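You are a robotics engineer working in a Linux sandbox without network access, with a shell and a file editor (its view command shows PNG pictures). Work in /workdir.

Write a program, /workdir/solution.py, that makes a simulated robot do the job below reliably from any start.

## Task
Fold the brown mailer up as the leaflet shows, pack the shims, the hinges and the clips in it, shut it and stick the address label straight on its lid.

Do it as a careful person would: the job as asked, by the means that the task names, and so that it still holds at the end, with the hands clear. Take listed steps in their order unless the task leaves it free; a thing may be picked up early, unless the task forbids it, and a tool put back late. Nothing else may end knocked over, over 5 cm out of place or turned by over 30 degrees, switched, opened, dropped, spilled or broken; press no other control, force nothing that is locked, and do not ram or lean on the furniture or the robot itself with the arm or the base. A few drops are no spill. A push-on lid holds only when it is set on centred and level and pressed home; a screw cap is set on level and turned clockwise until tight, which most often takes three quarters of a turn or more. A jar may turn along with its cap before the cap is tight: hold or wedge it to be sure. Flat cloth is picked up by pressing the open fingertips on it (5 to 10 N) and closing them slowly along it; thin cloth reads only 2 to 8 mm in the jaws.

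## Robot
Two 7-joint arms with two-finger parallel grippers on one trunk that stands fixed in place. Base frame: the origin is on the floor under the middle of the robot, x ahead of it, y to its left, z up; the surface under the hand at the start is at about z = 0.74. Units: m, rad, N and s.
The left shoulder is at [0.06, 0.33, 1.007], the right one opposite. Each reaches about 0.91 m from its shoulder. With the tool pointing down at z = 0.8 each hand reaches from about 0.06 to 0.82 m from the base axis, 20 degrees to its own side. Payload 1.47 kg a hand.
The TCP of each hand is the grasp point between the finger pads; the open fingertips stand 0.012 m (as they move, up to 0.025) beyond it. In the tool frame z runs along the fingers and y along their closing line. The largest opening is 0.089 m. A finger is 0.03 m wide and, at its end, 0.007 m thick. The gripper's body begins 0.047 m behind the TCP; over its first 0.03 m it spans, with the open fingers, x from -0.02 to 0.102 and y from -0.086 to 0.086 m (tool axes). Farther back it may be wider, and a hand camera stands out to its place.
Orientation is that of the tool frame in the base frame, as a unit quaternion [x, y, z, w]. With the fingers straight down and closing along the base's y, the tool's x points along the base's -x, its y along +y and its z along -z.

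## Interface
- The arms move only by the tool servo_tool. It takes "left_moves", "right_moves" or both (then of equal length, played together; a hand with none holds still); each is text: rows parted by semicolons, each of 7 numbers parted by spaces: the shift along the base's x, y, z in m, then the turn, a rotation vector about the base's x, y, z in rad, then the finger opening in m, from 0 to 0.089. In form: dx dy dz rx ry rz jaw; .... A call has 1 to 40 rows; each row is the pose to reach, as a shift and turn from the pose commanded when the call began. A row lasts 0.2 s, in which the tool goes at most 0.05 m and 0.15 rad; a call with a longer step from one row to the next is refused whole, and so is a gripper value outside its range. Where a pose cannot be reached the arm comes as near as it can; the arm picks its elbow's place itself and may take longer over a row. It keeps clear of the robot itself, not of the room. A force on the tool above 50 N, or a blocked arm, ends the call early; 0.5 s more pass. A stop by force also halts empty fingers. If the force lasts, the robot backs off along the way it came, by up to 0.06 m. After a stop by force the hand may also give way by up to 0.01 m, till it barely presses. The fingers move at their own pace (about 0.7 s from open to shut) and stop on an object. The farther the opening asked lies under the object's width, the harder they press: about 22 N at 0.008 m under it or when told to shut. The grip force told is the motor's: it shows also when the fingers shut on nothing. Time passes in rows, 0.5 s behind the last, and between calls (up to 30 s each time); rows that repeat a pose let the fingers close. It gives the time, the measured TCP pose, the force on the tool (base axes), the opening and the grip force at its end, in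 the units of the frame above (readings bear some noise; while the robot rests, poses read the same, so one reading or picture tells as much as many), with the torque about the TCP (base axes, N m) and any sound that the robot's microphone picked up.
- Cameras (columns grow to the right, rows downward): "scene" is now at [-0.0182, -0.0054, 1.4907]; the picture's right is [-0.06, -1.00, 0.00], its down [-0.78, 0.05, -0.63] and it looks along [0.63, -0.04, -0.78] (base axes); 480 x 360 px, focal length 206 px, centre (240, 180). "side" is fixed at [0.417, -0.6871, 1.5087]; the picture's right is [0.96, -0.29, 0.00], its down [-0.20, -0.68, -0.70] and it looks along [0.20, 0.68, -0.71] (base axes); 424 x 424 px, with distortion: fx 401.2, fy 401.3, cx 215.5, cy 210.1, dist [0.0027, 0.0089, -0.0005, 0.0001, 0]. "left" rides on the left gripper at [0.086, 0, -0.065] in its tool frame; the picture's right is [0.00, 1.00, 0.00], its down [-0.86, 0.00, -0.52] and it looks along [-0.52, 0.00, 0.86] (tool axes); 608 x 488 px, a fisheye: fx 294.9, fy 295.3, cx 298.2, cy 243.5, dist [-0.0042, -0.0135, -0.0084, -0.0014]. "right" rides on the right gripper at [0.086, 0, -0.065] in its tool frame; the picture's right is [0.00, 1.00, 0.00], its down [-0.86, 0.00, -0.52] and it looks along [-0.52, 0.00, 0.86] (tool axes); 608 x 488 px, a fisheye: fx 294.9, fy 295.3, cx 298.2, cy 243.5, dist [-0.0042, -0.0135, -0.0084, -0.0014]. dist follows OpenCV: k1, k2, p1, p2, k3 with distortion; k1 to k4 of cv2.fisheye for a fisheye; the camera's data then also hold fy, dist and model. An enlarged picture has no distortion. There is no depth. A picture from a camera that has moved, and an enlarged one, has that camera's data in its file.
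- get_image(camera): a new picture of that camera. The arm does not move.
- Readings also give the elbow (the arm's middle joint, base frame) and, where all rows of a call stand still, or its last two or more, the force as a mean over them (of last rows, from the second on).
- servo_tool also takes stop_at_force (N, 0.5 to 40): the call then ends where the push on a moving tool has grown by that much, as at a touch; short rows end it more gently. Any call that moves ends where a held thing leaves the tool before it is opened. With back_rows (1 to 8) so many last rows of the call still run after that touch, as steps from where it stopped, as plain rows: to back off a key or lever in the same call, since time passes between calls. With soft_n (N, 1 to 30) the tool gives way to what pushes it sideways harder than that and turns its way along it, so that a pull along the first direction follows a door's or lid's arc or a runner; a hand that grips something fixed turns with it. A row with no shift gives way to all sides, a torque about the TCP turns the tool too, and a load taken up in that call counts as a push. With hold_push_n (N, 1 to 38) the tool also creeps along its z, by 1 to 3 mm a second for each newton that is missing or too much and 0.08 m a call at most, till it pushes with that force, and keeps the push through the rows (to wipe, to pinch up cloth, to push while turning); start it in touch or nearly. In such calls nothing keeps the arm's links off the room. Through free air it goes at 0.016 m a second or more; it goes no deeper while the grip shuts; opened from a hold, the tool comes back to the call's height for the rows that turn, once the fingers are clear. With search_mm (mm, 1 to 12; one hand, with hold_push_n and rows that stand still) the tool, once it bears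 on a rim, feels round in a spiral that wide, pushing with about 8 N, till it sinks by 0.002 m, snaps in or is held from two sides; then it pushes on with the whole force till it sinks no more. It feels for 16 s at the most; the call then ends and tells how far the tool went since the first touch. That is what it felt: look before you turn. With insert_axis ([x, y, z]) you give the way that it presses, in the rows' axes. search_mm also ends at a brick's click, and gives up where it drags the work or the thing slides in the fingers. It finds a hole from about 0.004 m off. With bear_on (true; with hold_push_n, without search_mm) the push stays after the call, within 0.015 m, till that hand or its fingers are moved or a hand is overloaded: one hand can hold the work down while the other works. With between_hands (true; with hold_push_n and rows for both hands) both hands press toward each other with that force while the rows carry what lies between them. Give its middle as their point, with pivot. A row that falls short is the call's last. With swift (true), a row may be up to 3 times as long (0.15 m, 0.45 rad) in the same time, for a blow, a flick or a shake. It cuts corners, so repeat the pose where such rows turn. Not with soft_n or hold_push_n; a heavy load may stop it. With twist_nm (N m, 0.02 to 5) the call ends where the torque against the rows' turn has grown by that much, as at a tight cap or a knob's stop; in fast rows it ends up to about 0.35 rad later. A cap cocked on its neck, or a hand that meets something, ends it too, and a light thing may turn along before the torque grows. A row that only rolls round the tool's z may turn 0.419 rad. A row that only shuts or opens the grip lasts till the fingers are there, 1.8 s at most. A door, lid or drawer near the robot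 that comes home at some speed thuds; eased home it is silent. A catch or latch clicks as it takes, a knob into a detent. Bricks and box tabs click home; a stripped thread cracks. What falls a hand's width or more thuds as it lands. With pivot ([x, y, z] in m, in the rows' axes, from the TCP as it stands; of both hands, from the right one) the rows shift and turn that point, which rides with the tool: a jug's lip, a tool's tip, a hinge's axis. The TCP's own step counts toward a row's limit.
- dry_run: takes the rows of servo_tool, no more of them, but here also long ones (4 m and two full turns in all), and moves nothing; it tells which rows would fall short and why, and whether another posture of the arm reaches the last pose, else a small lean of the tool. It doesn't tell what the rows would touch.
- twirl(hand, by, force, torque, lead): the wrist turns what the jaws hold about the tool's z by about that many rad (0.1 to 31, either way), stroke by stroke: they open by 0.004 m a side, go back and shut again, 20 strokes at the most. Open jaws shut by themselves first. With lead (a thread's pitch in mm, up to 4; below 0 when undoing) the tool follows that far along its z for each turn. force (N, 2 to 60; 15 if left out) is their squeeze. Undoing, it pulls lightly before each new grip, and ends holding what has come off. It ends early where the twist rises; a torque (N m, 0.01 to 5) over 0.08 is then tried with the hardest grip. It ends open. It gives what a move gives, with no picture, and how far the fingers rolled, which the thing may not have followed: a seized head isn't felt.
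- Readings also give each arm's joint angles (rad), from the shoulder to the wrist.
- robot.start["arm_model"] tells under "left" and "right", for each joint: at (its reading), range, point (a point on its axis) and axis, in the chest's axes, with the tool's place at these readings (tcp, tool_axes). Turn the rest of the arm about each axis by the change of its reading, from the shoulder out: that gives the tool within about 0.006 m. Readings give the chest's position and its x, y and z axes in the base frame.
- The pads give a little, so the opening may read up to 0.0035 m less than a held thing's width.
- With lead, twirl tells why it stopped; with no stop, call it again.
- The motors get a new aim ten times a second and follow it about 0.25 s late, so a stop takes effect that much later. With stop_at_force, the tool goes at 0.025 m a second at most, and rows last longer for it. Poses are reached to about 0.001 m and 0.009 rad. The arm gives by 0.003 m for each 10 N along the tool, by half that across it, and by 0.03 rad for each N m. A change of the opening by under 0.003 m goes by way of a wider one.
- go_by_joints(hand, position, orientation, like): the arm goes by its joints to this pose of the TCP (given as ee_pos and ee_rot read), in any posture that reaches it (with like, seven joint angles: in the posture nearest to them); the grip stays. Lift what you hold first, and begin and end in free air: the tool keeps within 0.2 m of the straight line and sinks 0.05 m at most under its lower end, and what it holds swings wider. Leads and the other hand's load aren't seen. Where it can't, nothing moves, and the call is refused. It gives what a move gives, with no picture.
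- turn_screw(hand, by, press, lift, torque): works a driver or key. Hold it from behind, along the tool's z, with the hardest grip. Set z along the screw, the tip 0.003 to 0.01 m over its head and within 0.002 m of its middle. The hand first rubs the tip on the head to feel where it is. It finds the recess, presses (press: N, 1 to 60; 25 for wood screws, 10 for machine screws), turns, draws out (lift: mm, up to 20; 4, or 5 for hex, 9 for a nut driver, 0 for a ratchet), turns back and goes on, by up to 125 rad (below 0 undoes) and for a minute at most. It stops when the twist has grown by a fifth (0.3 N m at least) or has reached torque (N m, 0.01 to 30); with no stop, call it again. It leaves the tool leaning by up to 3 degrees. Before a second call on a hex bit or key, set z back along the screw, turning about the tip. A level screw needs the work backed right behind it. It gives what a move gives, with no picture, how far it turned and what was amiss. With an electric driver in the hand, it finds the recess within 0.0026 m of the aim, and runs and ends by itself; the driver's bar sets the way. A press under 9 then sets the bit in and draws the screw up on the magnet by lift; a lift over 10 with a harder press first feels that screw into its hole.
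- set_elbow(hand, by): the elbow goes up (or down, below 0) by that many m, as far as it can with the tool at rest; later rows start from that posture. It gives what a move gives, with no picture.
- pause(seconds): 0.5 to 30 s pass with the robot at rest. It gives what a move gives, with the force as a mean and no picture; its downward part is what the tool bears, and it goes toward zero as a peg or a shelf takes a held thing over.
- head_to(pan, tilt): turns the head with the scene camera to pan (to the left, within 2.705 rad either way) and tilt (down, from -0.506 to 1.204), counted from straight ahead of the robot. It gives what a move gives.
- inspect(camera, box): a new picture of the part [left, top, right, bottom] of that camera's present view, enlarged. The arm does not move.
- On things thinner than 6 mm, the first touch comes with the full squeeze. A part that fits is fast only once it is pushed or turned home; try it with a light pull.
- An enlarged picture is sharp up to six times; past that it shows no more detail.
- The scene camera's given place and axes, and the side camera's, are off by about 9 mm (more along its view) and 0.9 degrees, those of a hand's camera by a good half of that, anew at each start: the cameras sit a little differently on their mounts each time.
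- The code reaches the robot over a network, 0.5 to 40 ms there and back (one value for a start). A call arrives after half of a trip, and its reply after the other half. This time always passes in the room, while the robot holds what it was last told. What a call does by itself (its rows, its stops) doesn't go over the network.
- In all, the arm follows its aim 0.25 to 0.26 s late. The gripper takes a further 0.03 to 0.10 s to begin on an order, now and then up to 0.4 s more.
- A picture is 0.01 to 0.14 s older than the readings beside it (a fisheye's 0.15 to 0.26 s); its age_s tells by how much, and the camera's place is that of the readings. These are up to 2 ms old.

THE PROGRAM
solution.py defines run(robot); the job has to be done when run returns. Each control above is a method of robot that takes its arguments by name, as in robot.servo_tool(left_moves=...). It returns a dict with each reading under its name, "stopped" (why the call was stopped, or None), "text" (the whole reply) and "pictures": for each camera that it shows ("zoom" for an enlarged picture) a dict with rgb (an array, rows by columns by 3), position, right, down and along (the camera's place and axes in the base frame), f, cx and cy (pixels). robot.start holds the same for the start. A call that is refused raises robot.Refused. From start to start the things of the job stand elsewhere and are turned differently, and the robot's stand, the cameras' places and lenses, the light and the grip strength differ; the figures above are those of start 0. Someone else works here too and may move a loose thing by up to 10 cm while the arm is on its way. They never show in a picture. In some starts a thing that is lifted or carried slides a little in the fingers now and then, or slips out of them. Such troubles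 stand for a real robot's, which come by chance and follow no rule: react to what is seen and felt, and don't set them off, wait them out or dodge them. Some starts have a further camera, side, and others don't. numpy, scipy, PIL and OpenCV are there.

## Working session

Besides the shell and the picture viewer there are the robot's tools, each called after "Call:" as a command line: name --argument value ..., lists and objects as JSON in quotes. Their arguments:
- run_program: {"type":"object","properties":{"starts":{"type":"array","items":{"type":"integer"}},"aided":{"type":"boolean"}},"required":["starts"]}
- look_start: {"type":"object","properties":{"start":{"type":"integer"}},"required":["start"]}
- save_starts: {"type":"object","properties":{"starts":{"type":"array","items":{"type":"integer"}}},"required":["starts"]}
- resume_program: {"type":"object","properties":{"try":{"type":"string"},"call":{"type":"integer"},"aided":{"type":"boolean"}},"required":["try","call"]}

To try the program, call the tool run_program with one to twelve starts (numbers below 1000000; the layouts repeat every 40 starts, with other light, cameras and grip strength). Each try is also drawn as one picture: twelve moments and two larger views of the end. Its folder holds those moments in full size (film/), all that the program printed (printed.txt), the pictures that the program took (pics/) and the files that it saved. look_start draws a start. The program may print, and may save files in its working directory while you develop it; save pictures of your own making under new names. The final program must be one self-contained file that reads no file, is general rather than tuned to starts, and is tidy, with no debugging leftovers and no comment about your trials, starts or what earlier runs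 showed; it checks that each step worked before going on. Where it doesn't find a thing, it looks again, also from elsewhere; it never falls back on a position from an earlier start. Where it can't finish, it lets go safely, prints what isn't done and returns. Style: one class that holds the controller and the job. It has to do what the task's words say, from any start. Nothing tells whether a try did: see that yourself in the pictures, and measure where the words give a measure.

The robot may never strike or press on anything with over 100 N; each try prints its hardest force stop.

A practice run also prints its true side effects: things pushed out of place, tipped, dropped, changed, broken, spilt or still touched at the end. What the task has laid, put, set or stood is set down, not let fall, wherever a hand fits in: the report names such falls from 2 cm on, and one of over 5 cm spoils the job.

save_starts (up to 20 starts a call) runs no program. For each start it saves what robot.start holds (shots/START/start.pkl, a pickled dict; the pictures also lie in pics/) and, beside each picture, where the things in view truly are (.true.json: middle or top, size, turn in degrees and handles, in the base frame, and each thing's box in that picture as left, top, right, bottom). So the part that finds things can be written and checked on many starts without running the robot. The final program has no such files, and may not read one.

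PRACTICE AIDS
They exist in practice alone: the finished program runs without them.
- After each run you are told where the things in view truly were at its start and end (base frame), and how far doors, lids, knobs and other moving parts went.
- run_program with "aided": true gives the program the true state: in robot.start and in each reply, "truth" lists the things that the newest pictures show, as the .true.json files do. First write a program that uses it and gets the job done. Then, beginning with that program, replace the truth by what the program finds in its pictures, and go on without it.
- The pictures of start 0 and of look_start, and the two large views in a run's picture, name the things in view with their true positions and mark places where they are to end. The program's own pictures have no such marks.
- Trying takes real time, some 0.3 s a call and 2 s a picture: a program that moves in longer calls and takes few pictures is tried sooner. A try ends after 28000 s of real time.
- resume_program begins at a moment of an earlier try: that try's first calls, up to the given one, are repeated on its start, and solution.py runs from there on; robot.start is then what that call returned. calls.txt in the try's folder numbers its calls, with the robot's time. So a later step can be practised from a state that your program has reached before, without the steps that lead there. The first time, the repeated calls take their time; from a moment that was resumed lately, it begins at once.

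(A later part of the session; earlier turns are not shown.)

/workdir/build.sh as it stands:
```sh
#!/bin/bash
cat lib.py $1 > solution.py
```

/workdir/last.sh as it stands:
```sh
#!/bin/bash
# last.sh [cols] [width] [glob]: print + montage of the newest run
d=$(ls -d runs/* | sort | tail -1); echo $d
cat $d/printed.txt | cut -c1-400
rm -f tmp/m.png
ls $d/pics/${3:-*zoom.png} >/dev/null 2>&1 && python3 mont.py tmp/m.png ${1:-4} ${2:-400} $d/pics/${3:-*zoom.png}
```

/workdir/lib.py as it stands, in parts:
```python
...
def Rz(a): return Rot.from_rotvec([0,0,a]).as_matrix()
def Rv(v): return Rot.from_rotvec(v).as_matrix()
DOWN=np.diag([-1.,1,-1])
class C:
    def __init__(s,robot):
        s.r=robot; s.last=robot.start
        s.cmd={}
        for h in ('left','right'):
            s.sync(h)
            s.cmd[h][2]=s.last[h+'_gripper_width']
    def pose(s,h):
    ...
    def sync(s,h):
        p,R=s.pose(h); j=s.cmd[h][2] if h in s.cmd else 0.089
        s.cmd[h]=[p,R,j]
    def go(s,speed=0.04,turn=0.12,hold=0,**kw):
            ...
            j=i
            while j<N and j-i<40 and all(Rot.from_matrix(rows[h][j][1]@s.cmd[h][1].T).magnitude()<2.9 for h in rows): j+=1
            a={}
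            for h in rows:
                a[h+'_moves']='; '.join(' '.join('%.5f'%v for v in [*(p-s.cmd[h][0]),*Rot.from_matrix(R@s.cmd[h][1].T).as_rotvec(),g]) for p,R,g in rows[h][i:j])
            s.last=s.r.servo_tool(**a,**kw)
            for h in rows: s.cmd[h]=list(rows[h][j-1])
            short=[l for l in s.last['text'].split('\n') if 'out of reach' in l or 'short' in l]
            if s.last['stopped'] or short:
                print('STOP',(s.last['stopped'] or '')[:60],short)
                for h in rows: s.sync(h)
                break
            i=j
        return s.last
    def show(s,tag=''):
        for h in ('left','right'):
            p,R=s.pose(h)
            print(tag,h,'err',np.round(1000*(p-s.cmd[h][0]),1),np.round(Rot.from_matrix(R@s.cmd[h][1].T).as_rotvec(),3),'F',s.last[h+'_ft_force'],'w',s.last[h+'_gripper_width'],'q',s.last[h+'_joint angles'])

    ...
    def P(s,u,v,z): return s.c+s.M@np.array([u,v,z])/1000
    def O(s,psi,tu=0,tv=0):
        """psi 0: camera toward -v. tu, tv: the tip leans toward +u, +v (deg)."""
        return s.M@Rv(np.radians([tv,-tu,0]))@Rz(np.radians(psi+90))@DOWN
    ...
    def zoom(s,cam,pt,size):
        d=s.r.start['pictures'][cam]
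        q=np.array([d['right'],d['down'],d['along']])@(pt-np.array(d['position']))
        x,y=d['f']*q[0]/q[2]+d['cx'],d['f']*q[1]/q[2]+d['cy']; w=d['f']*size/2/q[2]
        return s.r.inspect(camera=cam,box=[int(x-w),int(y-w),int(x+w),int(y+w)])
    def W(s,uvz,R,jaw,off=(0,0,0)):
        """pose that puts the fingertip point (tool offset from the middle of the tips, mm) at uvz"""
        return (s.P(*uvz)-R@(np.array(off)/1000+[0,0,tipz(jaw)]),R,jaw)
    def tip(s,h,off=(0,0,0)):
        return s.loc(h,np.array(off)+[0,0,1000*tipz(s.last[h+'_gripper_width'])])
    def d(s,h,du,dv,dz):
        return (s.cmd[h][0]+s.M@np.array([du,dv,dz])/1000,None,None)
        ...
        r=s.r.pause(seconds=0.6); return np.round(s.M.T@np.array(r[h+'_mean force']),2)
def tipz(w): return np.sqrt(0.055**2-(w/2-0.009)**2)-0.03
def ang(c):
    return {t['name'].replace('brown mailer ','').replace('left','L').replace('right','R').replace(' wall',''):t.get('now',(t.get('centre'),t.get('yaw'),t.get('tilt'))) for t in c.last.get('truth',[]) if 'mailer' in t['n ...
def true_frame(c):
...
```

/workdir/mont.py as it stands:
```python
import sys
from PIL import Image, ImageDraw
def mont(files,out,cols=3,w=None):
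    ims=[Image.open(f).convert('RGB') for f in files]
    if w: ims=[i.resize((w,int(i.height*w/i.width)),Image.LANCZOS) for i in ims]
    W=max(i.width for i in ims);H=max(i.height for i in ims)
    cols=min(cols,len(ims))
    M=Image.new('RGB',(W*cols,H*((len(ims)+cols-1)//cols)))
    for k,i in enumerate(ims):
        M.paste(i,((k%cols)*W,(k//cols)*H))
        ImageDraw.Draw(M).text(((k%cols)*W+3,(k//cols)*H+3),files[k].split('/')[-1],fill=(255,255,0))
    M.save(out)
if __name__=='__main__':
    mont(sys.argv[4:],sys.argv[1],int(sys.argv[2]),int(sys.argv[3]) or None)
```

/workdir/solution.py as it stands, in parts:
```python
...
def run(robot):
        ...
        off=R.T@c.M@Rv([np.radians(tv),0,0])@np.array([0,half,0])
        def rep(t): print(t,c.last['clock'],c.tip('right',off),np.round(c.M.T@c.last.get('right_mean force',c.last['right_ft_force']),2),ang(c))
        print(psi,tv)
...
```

View /workdir/tmp/r.png

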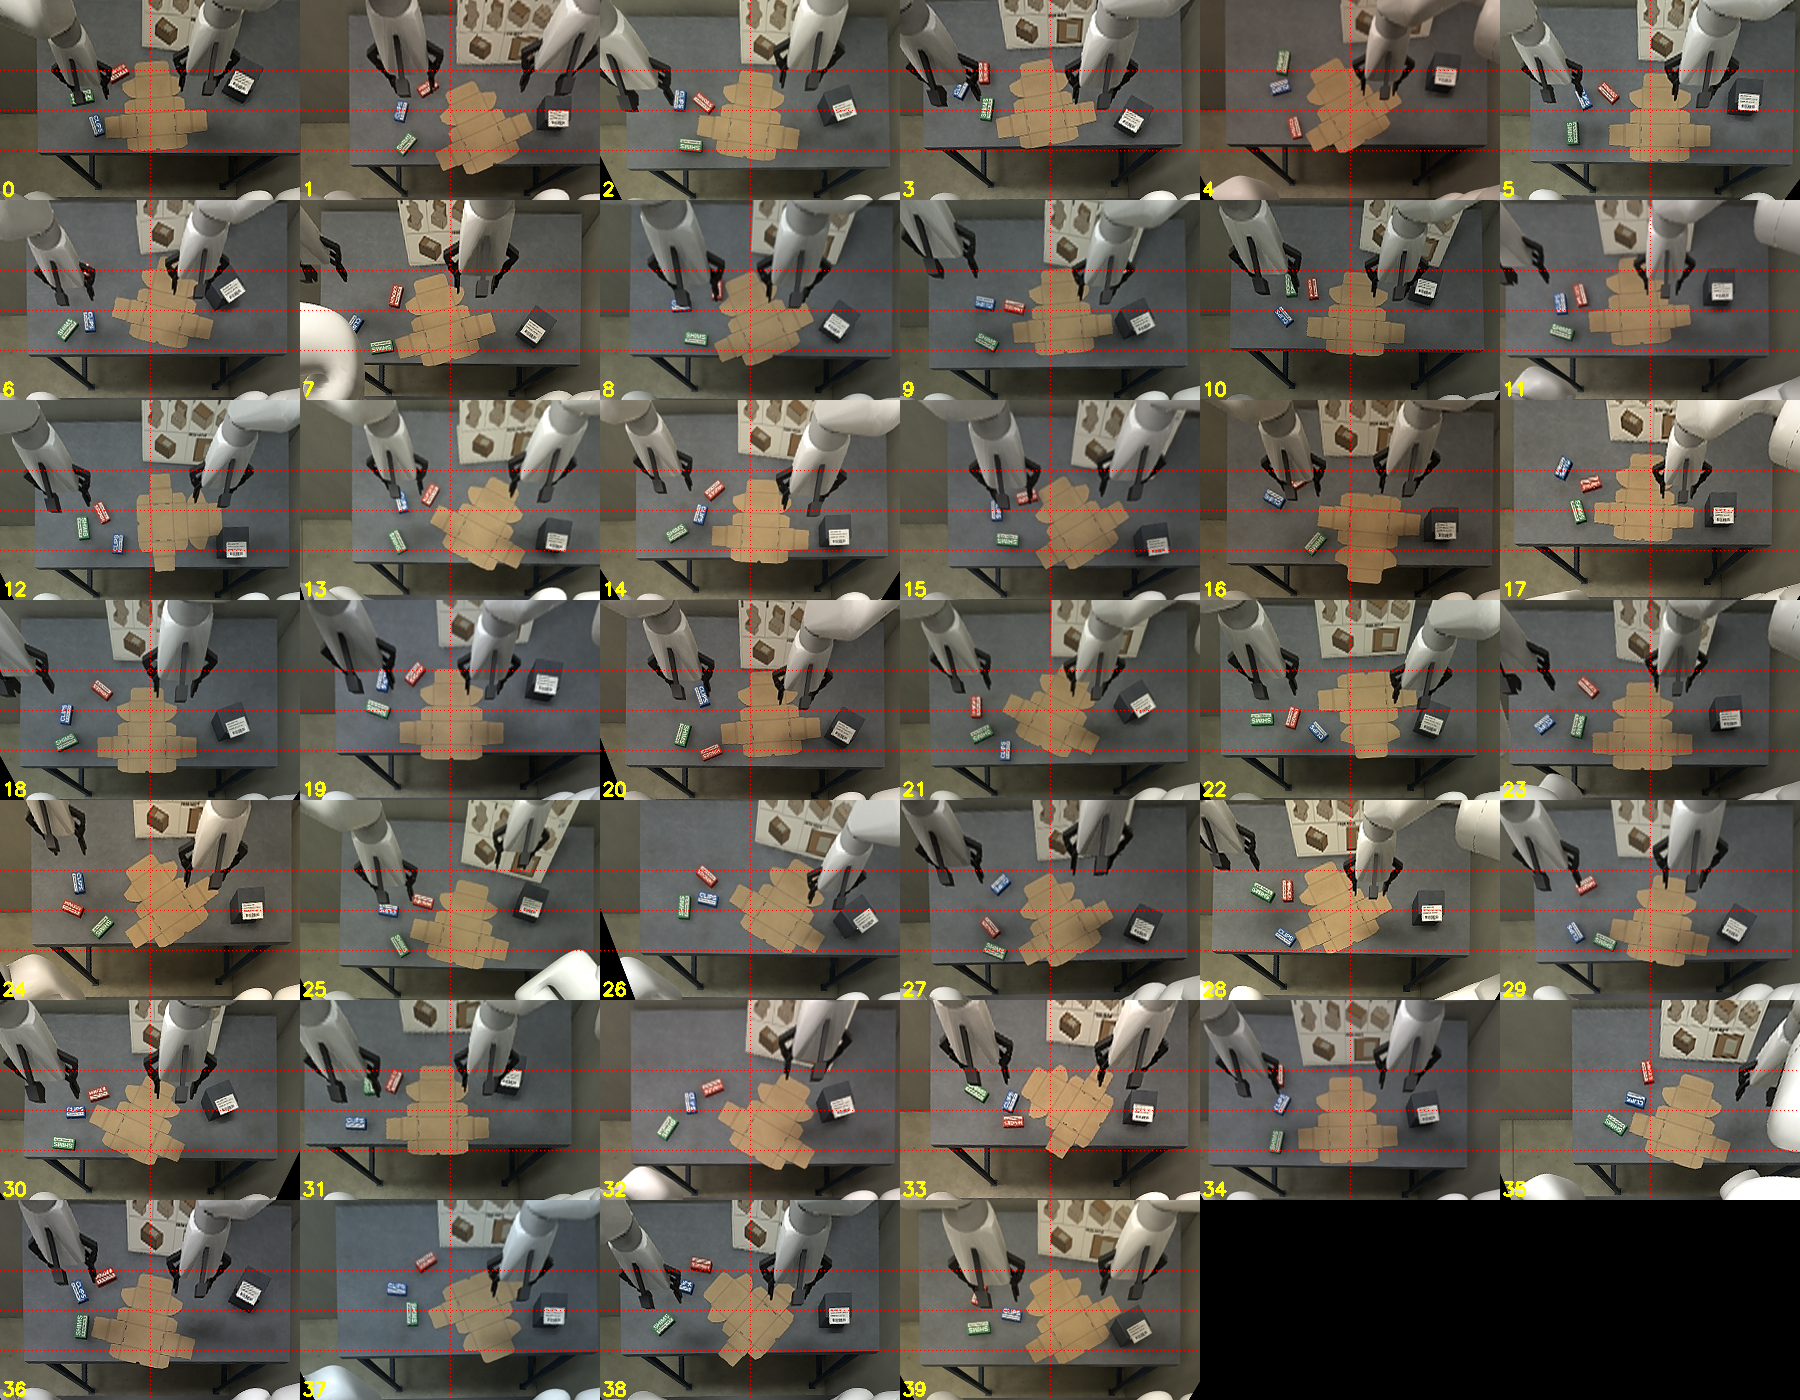

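```bash
cd /workdir
cat > e1.py <<'E'
def run(robot):
    c=C(robot); true_frame(c); P,O,W=c.P,c.O,c.W
    Rl=O(180,tu=10)
    c.go(left=[(P(-200,0,230),O(135),.06),W((-60,0,60),Rl,.06),W((0,0,20),O(180),.06)],
         right=[(P(150,-60,230),O(-135),0),(P(200,0,130),O(-180),0),(P(260,0,50),O(-180),0)],turn=0.4,speed=0.1,swift=True)
    c.go(left=[W((0,0,6),O(180),.06)])
    c.go(left=[W((0,0,3),O(180),.06)],hold=5,hold_push_n=22,insert_axis=[0,0,-1],bear_on=True); print(c.tip('left'),c.F('left'),ang(c))
    v=(-c.M[:,0]).tolist()
    for tu,J,z0,F in ((0,0,0,6),(-5,0.05,0.5,6),(8,0,-0.3,6)):
        R=O(-180,tu=tu)
        off=R.T@c.M@Rv([0,-np.radians(tu),0])@np.array([25 if J else -6.5,0,0])
        def rep(t): print(t,c.last['clock'],c.tip('right',off),np.round(c.M.T@c.last.get('right_mean force',c.last['right_ft_force']),2),ang(c))
        print(tu,J)
        c.go(right=[W((255,0,20),R,J,off),W((250,0,z0+3),R,J,off),W((250,0,z0),R,J,off)],turn=0.14); rep('down')
        c.go(right=W((246,0,z0),R,J,off),speed=0.003,hold=5,hold_push_n=F,insert_axis=v); rep('push')
        c.go(right=[c.d('right',-147+np.sqrt(147**2-z*z),0,z) for z in (1,2,4,7,10,15,20,25,30)],hold=2,hold_push_n=F,insert_axis=v); rep('lift')
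        c.sync('right')
        c.go(right=c.d('right',12,0,0))
    # drag toward the robot
    R=O(-180,tv=50)
    c.go(right=[(P(150,-150,130),O(-180,tv=25),0)])
    c.sync('left')
    c.go(left=c.d('left',0,-55,0),speed=0.015,hold_push_n=12,insert_axis=[0,0,-1],bear_on=True); print(c.tip('left'),c.F('left'),ang(c))
    true_frame(c); print(c.tip('left'))
    c.go(right=[W((70,-160,0),R,0),W((70,-140,-25),R,0),W((70,-120,-22),R,0)]); c.show()
    c.zoom('side',P(50,-88,30),0.3)
E
./build.sh e1.py
```

```text
(no output)
```

Call:
run_program --starts '[0]' --aided true

```text
start 0: the program ran to its end; ended at 34 s after 20 calls; force stops 0; side effects: parcel is still touched; parcel front is still touched; picture: runs/013_start0/film.png
truly, at the start (base frame, m): brown mailer middle [0.518, -0.03, 0.741], turned -86.0 degrees; shims middle [0.638, 0.327, 0.748], turned 102.0 degrees; brown mailer inside top [0.522, -0.029, 0.743], turned -86.0 degrees; hinges middle [0.754, 0.154, 0.748], turned -61.0 degrees; clips middle [0.505, 0.257, 0.748], turned -161.0 degrees; address label middle [0.646, -0.402, 0.815], turned -117.0 degrees; brown mailer left inner wall middle [0.501, 0.182, 0.741], turned to 0.0 degrees (shut 90.0, open 0.0); brown mailer left wall top middle [0.504, 0.144, 0.741], turned to 0.0 degrees (shut 90.0, open 0.0); brown mailer left outer wall middle [0.507, 0.104, 0.741], turned to -0.0 degrees (shut 90.0, open 0.0); brown mailer left front ear middle [0.419, 0.083, 0.741], turned to -0.0 degrees (shut 90.0, open 0.0); brown mailer right front ear middle [0.437, -0.156, 0.741], turned to -0.0 degrees (shut 90.0, open 0.0); brown mailer left back ear middle [0.598, 0.096, 0.741], turned to 0.0 degrees (shut 90.0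, open 0.0); brown mailer right outer wall middle [0.528, -0.164, 0.741], turned to -0.0 degrees (shut 90.0, open 0.0); brown mailer right wall top middle [0.531, -0.203, 0.741], turned to 0.0 degrees (shut 90.0, open 0.0); brown mailer front wall middle [0.427, -0.037, 0.741], turned to 0.0 degrees (shut 90.0, open 0.0); brown mailer right inner wall middle [0.534, -0.242, 0.741], turned to 0.0 degrees (shut 90.0, open 0.0)
truly, at the end (base frame, m): brown mailer middle [0.476, -0.036, 0.741], turned -86.0 degrees; shims middle [0.638, 0.327, 0.748], turned 102.0 degrees; brown mailer inside top [0.48, -0.036, 0.743], turned -86.0 degrees; hinges middle [0.754, 0.154, 0.748], turned -61.0 degrees; clips middle [0.505, 0.257, 0.748], turned -161.0 degrees; address label middle [0.646, -0.402, 0.815], turned -117.0 degrees; brown mailer right front ear middle [0.394, -0.162, 0.743], turned to 0.1 degrees (shut 90.0, open 0.0); brown mailer front wall middle [0.385, -0.042, 0.743], turned to 2.7 degrees (shut 90.0, open 0.0); brown mailer back wall middle [0.567, -0.03, 0.742], turned to 0.0 degrees (shut 90.0, open 0.0); brown mailer left outer wall middle [0.467, 0.098, 0.742], turned to 0.1 degrees (shut 90.0, open 0.0); brown mailer right outer wall middle [0.485, -0.17, 0.742], turned to 0.0 degrees (shut 90.0, open 0.0); brown mailer left front ear middle [0.378, 0.077, 0.743], turned to 0.0 degrees (shut 90.0, open 0.0); brown mailer left back ear middle [0.558, 0.089, 0.742], turned to 0.0 degrees (shut 90.0, open 0.0); brown mailer right back ear middle [0.574, -0.15, 0.742], turned to 0.4 degrees (shut 90.0, open 0.0); brown mailer right wall top middle [0.487, -0.21, 0.742], turned to -0.0 degrees (shut 90.0, open 0.0); brown mailer left wall top middle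 [0.464, 0.137, 0.742], turned to -0.1 degrees (shut 90.0, open 0.0)
truly, parts that move: brown mailer left inner wall turns from 90 (shut) to 0 (open) degrees: 0 at the start, 0 to 0 on the way, 0 at the end; brown mailer left wall top turns from 90 (shut) to 0 (open) degrees: 0 at the start, -0.1 to 0 on the way, -0.1 at the end; brown mailer left outer wall turns from 90 (shut) to 0 (open) degrees: -0 at the start, -0 to 0.5 on the way, 0.1 at the end; brown mailer left front ear turns from 90 (shut) to 0 (open) degrees: -0 at the start, -0 to -0 on the way, 0 at the end; brown mailer right front ear turns from 90 (shut) to 0 (open) degrees: -0 at the start, -0 to 0.1 on the way, 0.1 at the end; brown mailer left back ear turns from 90 (shut) to 0 (open) degrees: 0 at the start, 0 to 0 on the way, 0 at the end; brown mailer right outer wall turns from 90 (shut) to 0 (open) degrees: -0 at the start, -0 to 4.3 on the way, 0 at the end; brown mailer right wall top turns from 90 (shut) to 0 (open) degrees: 0 at the start, -0.1 to 7.9 on the way, -0 at the end
[4.1 1.8 2.6] [-3.  -4.6 21.2] {'brown mailer': ([0.519, -0.031, 0.741], -85.0, 0)}
0 0
down 9.8 [ 2.502e+02 -2.000e-01  1.000e-01] [-1.6  -1.18  2.1 ] {'brown mailer': ([0.519, -0.031, 0.741], -85.0, 0)}
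push 11.8 [2.477e+02 3.000e-01 1.000e-01] [7.1  0.55 1.79] {'brown mailer': ([0.519, -0.031, 0.741], -85.0, 0)}
lift 14.5 [243.5  -0.3  28.5] [ 4.26 -0.24  0.6 ] {'brown mailer': ([0.52, -0.031, 0.741], -86.0, 0), 'R inner': 7.7, 'R top': 7.9, 'R outer': 3.4}
-5 0.05
down 17.0 [245.6   0.7   3.2] [ 0.16 -1.82  3.6 ] {'brown mailer': ([0.52, -0.031, 0.741], -86.0, 0)}
push 18.9 [234.4   1.5   3.5] [1.77 0.13 3.27] {'brown mailer': ([0.52, -0.031, 0.741], -86.0, 0)}
lift 21.7 [204.3   0.8  32.3] [-0.14 -0.21  0.12] {'brown mailer': ([0.52, -0.031, 0.741], -86.0, 0)}
8 0
down 23.7 [ 2.501e+02 -6.000e-01 -1.000e-01] [-0.8  -1.24  1.9 ] {'brown mailer': ([0.52, -0.031, 0.741], -86.0, 0)}
push 25.6 [248.6  -0.7  -0.3] [ 7.03 -0.76  2.09] {'brown mailer': ([0.52, -0.031, 0.741], -86.0, 0)}
lift 28.3 [244.   -0.9  29.8] [ 4.49 -0.45  0.61] {'brown mailer': ([0.52, -0.031, 0.741], -86.0, 0), 'R inner': 7.5, 'R top': 7.7, 'R outer': 4.3}
[  3.1 -49.4   0.5] [-1.1  3.9  9.8] {'brown mailer': ([0.476, -0.036, 0.741], -86.0, 0)}
[-0.  -7.4  0.5]
 left err [ 2.6  1.3 -1.9] [-0.008 -0.004 -0.   ] F [2.9, 1.3, 12.1] w 0.0626 q [0.855, 0.557, -0.129, 1.927, 0.112, 0.653, 0.735]
 right err [ 0.8  3.6 -1.5] [-0.    -0.002  0.009] F [-1.5, -0.8, -0.6] w 0.0 q [1.004, 0.25, -0.061, 2.765, -2.197, 0.784, 3.016]
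```

```bash
cd /workdir; ./last.sh | head -9
```

```text
runs/013_start0
[4.1 1.8 2.6] [-3.  -4.6 21.2] {'brown mailer': ([0.519, -0.031, 0.741], -85.0, 0)}
0 0
down 9.8 [ 2.502e+02 -2.000e-01  1.000e-01] [-1.6  -1.18  2.1 ] {'brown mailer': ([0.519, -0.031, 0.741], -85.0, 0)}
push 11.8 [2.477e+02 3.000e-01 1.000e-01] [7.1  0.55 1.79] {'brown mailer': ([0.519, -0.031, 0.741], -85.0, 0)}
lift 14.5 [243.5  -0.3  28.5] [ 4.26 -0.24  0.6 ] {'brown mailer': ([0.52, -0.031, 0.741], -86.0, 0), 'R inner': 7.7, 'R top': 7.9, 'R outer': 3.4}
-5 0.05
down 17.0 [245.6   0.7   3.2] [ 0.16 -1.82  3.6 ] {'brown mailer': ([0.52, -0.031, 0.741], -86.0, 0)}
push 18.9 [234.4   1.5   3.5] [1.77 0.13 3.27] {'brown mailer': ([0.52, -0.031, 0.741], -86.0, 0)}
```

```bash
cd /workdir; tail -4 runs/013_start0/calls.txt; cat > e1.py <<'E'
def run(robot):
    c=C(robot); true_frame(c); P,O,W=c.P,c.O,c.W
    c.cmd['left'][2]=0.06; c.cmd['right'][2]=0
    R=O(-175,tv=45); off=(15,0,0); U=60
    c.go(left=[c.d('left',0,0,10),W((-45,20,12),O(180,tu=10),.06),W((-45,20,4),O(180,tu=10),.06)])
    c.go(left=c.d('left',0,0,0),hold=4,hold_push_n=18,insert_axis=[0,0,-1],bear_on=True)
    def arc(a0,a1,r,st=8):
        n=int(abs(a1-a0)/st)+2
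        return [W((U,-55.5-r*np.cos(a)-1.5*np.sin(a),1.5+r*np.sin(a)-1.5*np.cos(a)),R,0,off) for a in np.radians(np.linspace(a0,a1,n))]
    def rep(t): print(t,c.last['clock'],np.round(c.M.T@c.last.get('right_mean force',c.last['right_ft_force']),2),ang(c))
    c.go(right=arc(-10,45,52),hold=3); rep(45)
    c.go(right=[W((U,-135,0),R,0,off)]); rep('rel')
    c.go(right=arc(20,70,52),hold=3); rep(70)
    c.go(right=arc(70,20,52,15)); rep('rel')
    c.go(right=arc(20,90,52),hold=3); rep(90)
    c.go(right=arc(90,35,52,15)); rep('rel')
    robot.pause(seconds=4); c.go(right=c.d('right',0,0,0)); rep('wait')
    R=O(-175,tv=55)
    c.go(right=arc(40,115,56),hold=3); rep(115)
    c.zoom('side',P(50,-50,30),0.3)
    c.go(right=arc(115,45,56,15)); rep('rel')
    robot.pause(seconds=4); c.go(right=c.d('right',0,0,0)); rep('wait')
    c.zoom('side',P(50,-50,30),0.3)
E
./build.sh e1.py
```

```text
17 30.5 s servo_tool
18 31.9 s servo_tool
19 33.8 s servo_tool
20 33.8 s inspect
```

Call:
resume_program --try "013_start0" --call 19 --aided true

```text
start 0: the program crashed; ended at 57 s after 11 calls; force stops 0; side effects: parcel is still touched; parcel front is still touched; picture: runs/014_start0/film.png
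truly, at the start (base frame, m): brown mailer middle [0.518, -0.03, 0.741], turned -86.0 degrees; shims middle [0.638, 0.327, 0.748], turned 102.0 degrees; brown mailer inside top [0.522, -0.029, 0.743], turned -86.0 degrees; hinges middle [0.754, 0.154, 0.748], turned -61.0 degrees; clips middle [0.505, 0.257, 0.748], turned -161.0 degrees; address label middle [0.646, -0.402, 0.815], turned -117.0 degrees; brown mailer left inner wall middle [0.501, 0.182, 0.741], turned to 0.0 degrees (shut 90.0, open 0.0); brown mailer left wall top middle [0.504, 0.144, 0.741], turned to 0.0 degrees (shut 90.0, open 0.0); brown mailer left outer wall middle [0.507, 0.104, 0.741], turned to -0.0 degrees (shut 90.0, open 0.0); brown mailer left front ear middle [0.419, 0.083, 0.741], turned to -0.0 degrees (shut 90.0, open 0.0); brown mailer right front ear middle [0.437, -0.156, 0.741], turned to -0.0 degrees (shut 90.0, open 0.0); brown mailer left back ear middle [0.598, 0.096, 0.741], turned to 0.0 degrees (shut 90.0, open 0.0); brown mailer right outer wall middle [0.528, -0.164, 0.741], turned to -0.0 degrees (shut 90.0, open 0.0); brown mailer right wall top middle [0.531, -0.203, 0.741], turned to 0.0 degrees (shut 90.0, open 0.0); brown mailer front wall middle [0.427, -0.037, 0.741], turned to 0.0 degrees (shut 90.0, open 0.0); brown mailer right inner wall middle [0.534, -0.242, 0.741], turned to 0.0 degrees (shut 90.0, open 0.0)
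truly, at the end (base frame, m): brown mailer middle [0.492, -0.037, 0.741], turned -86.0 degrees; shims middle [0.638, 0.327, 0.748], turned 102.0 degrees; brown mailer inside top [0.496, -0.037, 0.743], turned -86.0 degrees; hinges middle [0.754, 0.154, 0.748], turned -61.0 degrees; clips middle [0.505, 0.257, 0.748], turned -161.0 degrees; address label middle [0.646, -0.402, 0.815], turned -117.0 degrees; brown mailer front wall middle [0.443, -0.041, 0.777], turned to 100.2 degrees (shut 90.0, open 0.0); brown mailer right front ear middle [0.452, -0.16, 0.776], turned to 0.0 degrees (shut 90.0, open 0.0); brown mailer left front ear middle [0.434, 0.078, 0.776], turned to 0.4 degrees (shut 90.0, open 0.0); brown mailer back wall middle [0.583, -0.03, 0.741], turned to 0.0 degrees (shut 90.0, open 0.0); brown mailer left outer wall middle [0.482, 0.097, 0.742], turned to 0.1 degrees (shut 90.0, open 0.0); brown mailer right outer wall middle [0.502, -0.171, 0.742], turned to 0.0 degrees (shut 90.0, open 0.0); brown mailer left back ear middle [0.573, 0.089, 0.742], turned to 0.0 degrees (shut 90.0, open 0.0); brown mailer right wall top middle [0.505, -0.211, 0.742], turned to -0.1 degrees (shut 90.0, open 0.0); brown mailer left wall top middle [0.479, 0.136, 0.742], turned to 0.0 degrees (shut 90.0, open 0.0); brown mailer right back ear middle [0.591, -0.15, 0.742], turned to 0.4 degrees (shut 90.0, open 0.0)
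truly, parts that move: brown mailer left inner wall turns from 90 (shut) to 0 (open) degrees: 0 at the start, 0 to 0 on the way, -0 at the end; brown mailer left wall top turns from 90 (shut) to 0 (open) degrees: 0 at the start, -0.1 to 0 on the way, 0 at the end; brown mailer left outer wall turns from 90 (shut) to 0 (open) degrees: -0 at the start, -0 to 0.3 on the way, 0.1 at the end; brown mailer left front ear turns from 90 (shut) to 0 (open) degrees: -0 at the start, -0 to 0.4 on the way, 0.4 at the end; brown mailer right front ear turns from 90 (shut) to 0 (open) degrees: -0 at the start, -0 to -0 on the way, 0 at the end; brown mailer left back ear turns from 90 (shut) to 0 (open) degrees: 0 at the start, 0 to 0 on the way, 0 at the end; brown mailer right outer wall turns from 90 (shut) to 0 (open) degrees: -0 at the start, -0 to 3.7 on the way, 0 at the end; brown mailer right wall top turns from 90 (shut) to 0 (open) degrees: 0 at the start, -0.1 to 8.4 on the way, -0.1 at the end
STOP stopped in row 4 (left hand): the held thing left the tool;  []
45 38.8 [ 1.22 -4.08 -1.51] {'brown mailer': ([0.491, -0.037, 0.741], -86.0, 0), 'front': 37.5}
rel 39.7 [ 0.01 -1.1   0.5 ] {'brown mailer': ([0.491, -0.037, 0.741], -86.0, 0), 'front': 15.4}
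70 42.5 [-0.83 -3.46 -1.72] {'brown mailer': ([0.492, -0.037, 0.741], -86.0, 0), 'front': 55.6}
rel 44.0 [-0.38  0.23  0.5 ] {'brown mailer': ([0.492, -0.037, 0.741], -86.0, 0), 'front': 25.8}
90 47.1 [-0.75 -4.03  0.37] {'brown mailer': ([0.492, -0.037, 0.741], -86.0, 0), 'front': 74.6}
rel 48.6 [-0.08  0.21  0.1 ] {'brown mailer': ([0.492, -0.037, 0.741], -86.0, 0), 'front': 36.3}
wait 53.8 [-0.18  0.09  0.25] {'brown mailer': ([0.492, -0.037, 0.741], -86.0, 0), 'front': 36.3}
115 57.3 [-0.29 -2.64  2.01] {'brown mailer': ([0.492, -0.037, 0.741], -86.0, 0), 'front': 100.2}
Traceback (most recent call last):
  File "solution.py", line 118, in run
    c.zoom('side',P(50,-50,30),0.3)
    ~~~~~~^^^^^^^^^^^^^^^^^^^^^^^^^
  File "solution.py", line 70, in zoom
    d=s.r.start['pictures'][cam]
      ~~~~~~~~~~~~~~~~~~~~~^^^^^
KeyError: 'side'
```

```bash
cd /workdir; ./last.sh | head -3
```

```text
runs/014_start0
STOP stopped in row 4 (left hand): the held thing left the tool;  []
45 38.8 [ 1.22 -4.08 -1.51] {'brown mailer': ([0.491, -0.037, 0.741], -86.0, 0), 'front': 37.5}
```

```bash
cd /workdir
python3 - <<'E'
s=open('lib.py').read()
s=s.replace("""        d=s.r.start['pictures'][cam]
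""","""        if cam not in s.cams: s.cams[cam]=s.r.start['pictures'].get(cam) or s.r.get_image(camera=cam)['pictures'][cam]
        d=s.cams[cam]
""").replace("        s.cmd={}\n","        s.cmd={}; s.cams={}\n")
s=s.replace("""            s.cmd[h][2]=s.last[h+'_gripper_width']""","""            s.cmd[h][2]=min(0.089,max(0,s.last[h+'_gripper_width']))""")
s=s.replace("""            if s.last['stopped'] or short:
""","""            if s.last['stopped'] and 'held thing' in s.last['stopped'] and not short:
                import re
                k=int(re.search(r'row (\\d+)',s.last['stopped']).group(1))
                for h in rows: s.sync(h)
                i+=k-1; print('(held thing)'); continue
            if s.last['stopped'] or short:
""")
s=s.replace("def tipz(w)","""    def home(s):
        for h,sg in (('left',1),('right',-1)):
            q=Rot.from_matrix(Rz(np.pi)@DOWN).as_quat().tolist()
            s.last=s.r.go_by_joints(hand=h,position=[0.42,sg*0.25,1.0],orientation=q,like=[0.6,0,-0.3,2.1,0,1.1,0.4]); s.sync(h)
    def press(s,h,F,hold=4):
        s.go(**{h:s.d(h,0,0,0)},hold=hold,hold_push_n=F,insert_axis=[0,0,-1],bear_on=True)
    def rep(s,t,h='right'): print(t,s.last['clock'],np.round(s.M.T@s.last.get(h+'_mean force',s.last[h+'_ft_force']),1),ang(s))
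    def q(s): print('   qL',s.last['left_joint angles'],'qR',s.last['right_joint angles'])
def tipz(w)""")
open('lib.py','w').write(s)
E
cat > e1.py <<'E'
def run(robot):
    c=C(robot); true_frame(c); P,O,W=c.P,c.O,c.W
    c.home(); c.q()
    c.go(left=[W((-30,10,40),O(180),0.05),W((-30,10,5),O(180),0.05)],right=[W((150,-150,150),O(-200,tv=20),0)]*2)
    c.press('left',12)
    c.go(left=c.d('left',0,-50,0),speed=0.015,hold_push_n=12,insert_axis=[0,0,-1],bear_on=True)
    true_frame(c); print(c.tip('left'))
    c.press('left',20,2)
    R=O(-180,tv=30); off=(15,0,0); U=60
    def arc(a0,a1,r,st=8,U=U):
        n=int(abs(a1-a0)/st)+2
        return [W((U,-55.5-r*np.cos(a)-1.5*np.sin(a),1.5+r*np.sin(a)-1.5*np.cos(a)),R,0,off) for a in np.radians(np.linspace(a0,a1,n))]
    c.go(right=[W((U,-140,20),R,0,off),W((U,-135,-15),R,0,off)]+arc(-13,80,64),hold=2); c.rep(80); c.q()
    c.go(right=arc(80,20,64,15)); c.rep('rel')
    Rl=O(270,tu=15)
    c.go(left=[W((-30,10,30),O(180),0.05),W((-120,10,100),O(225),0.07),W((-180,0,40),Rl,0.07),W((-180,0,9),Rl,0.07)])
    c.press('left',22); true_frame(c); c.q()
    R=O(-180,tv=15)
    c.go(right=arc(15,16,64,U=-20)[:1]+arc(16,130,62,U=-20),hold=2); c.rep(130)
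    c.go(right=arc(130,50,62,15,U=-20)); c.rep('rel')
    R=O(-180,tv=0)
    c.go(right=arc(45,172,62,U=-20),hold=2); c.rep(172)
    c.go(right=arc(172,60,62,15,U=-20)); c.rep('rel'); c.q()
E
./build.sh e1.py
```

```text
(no output)
```

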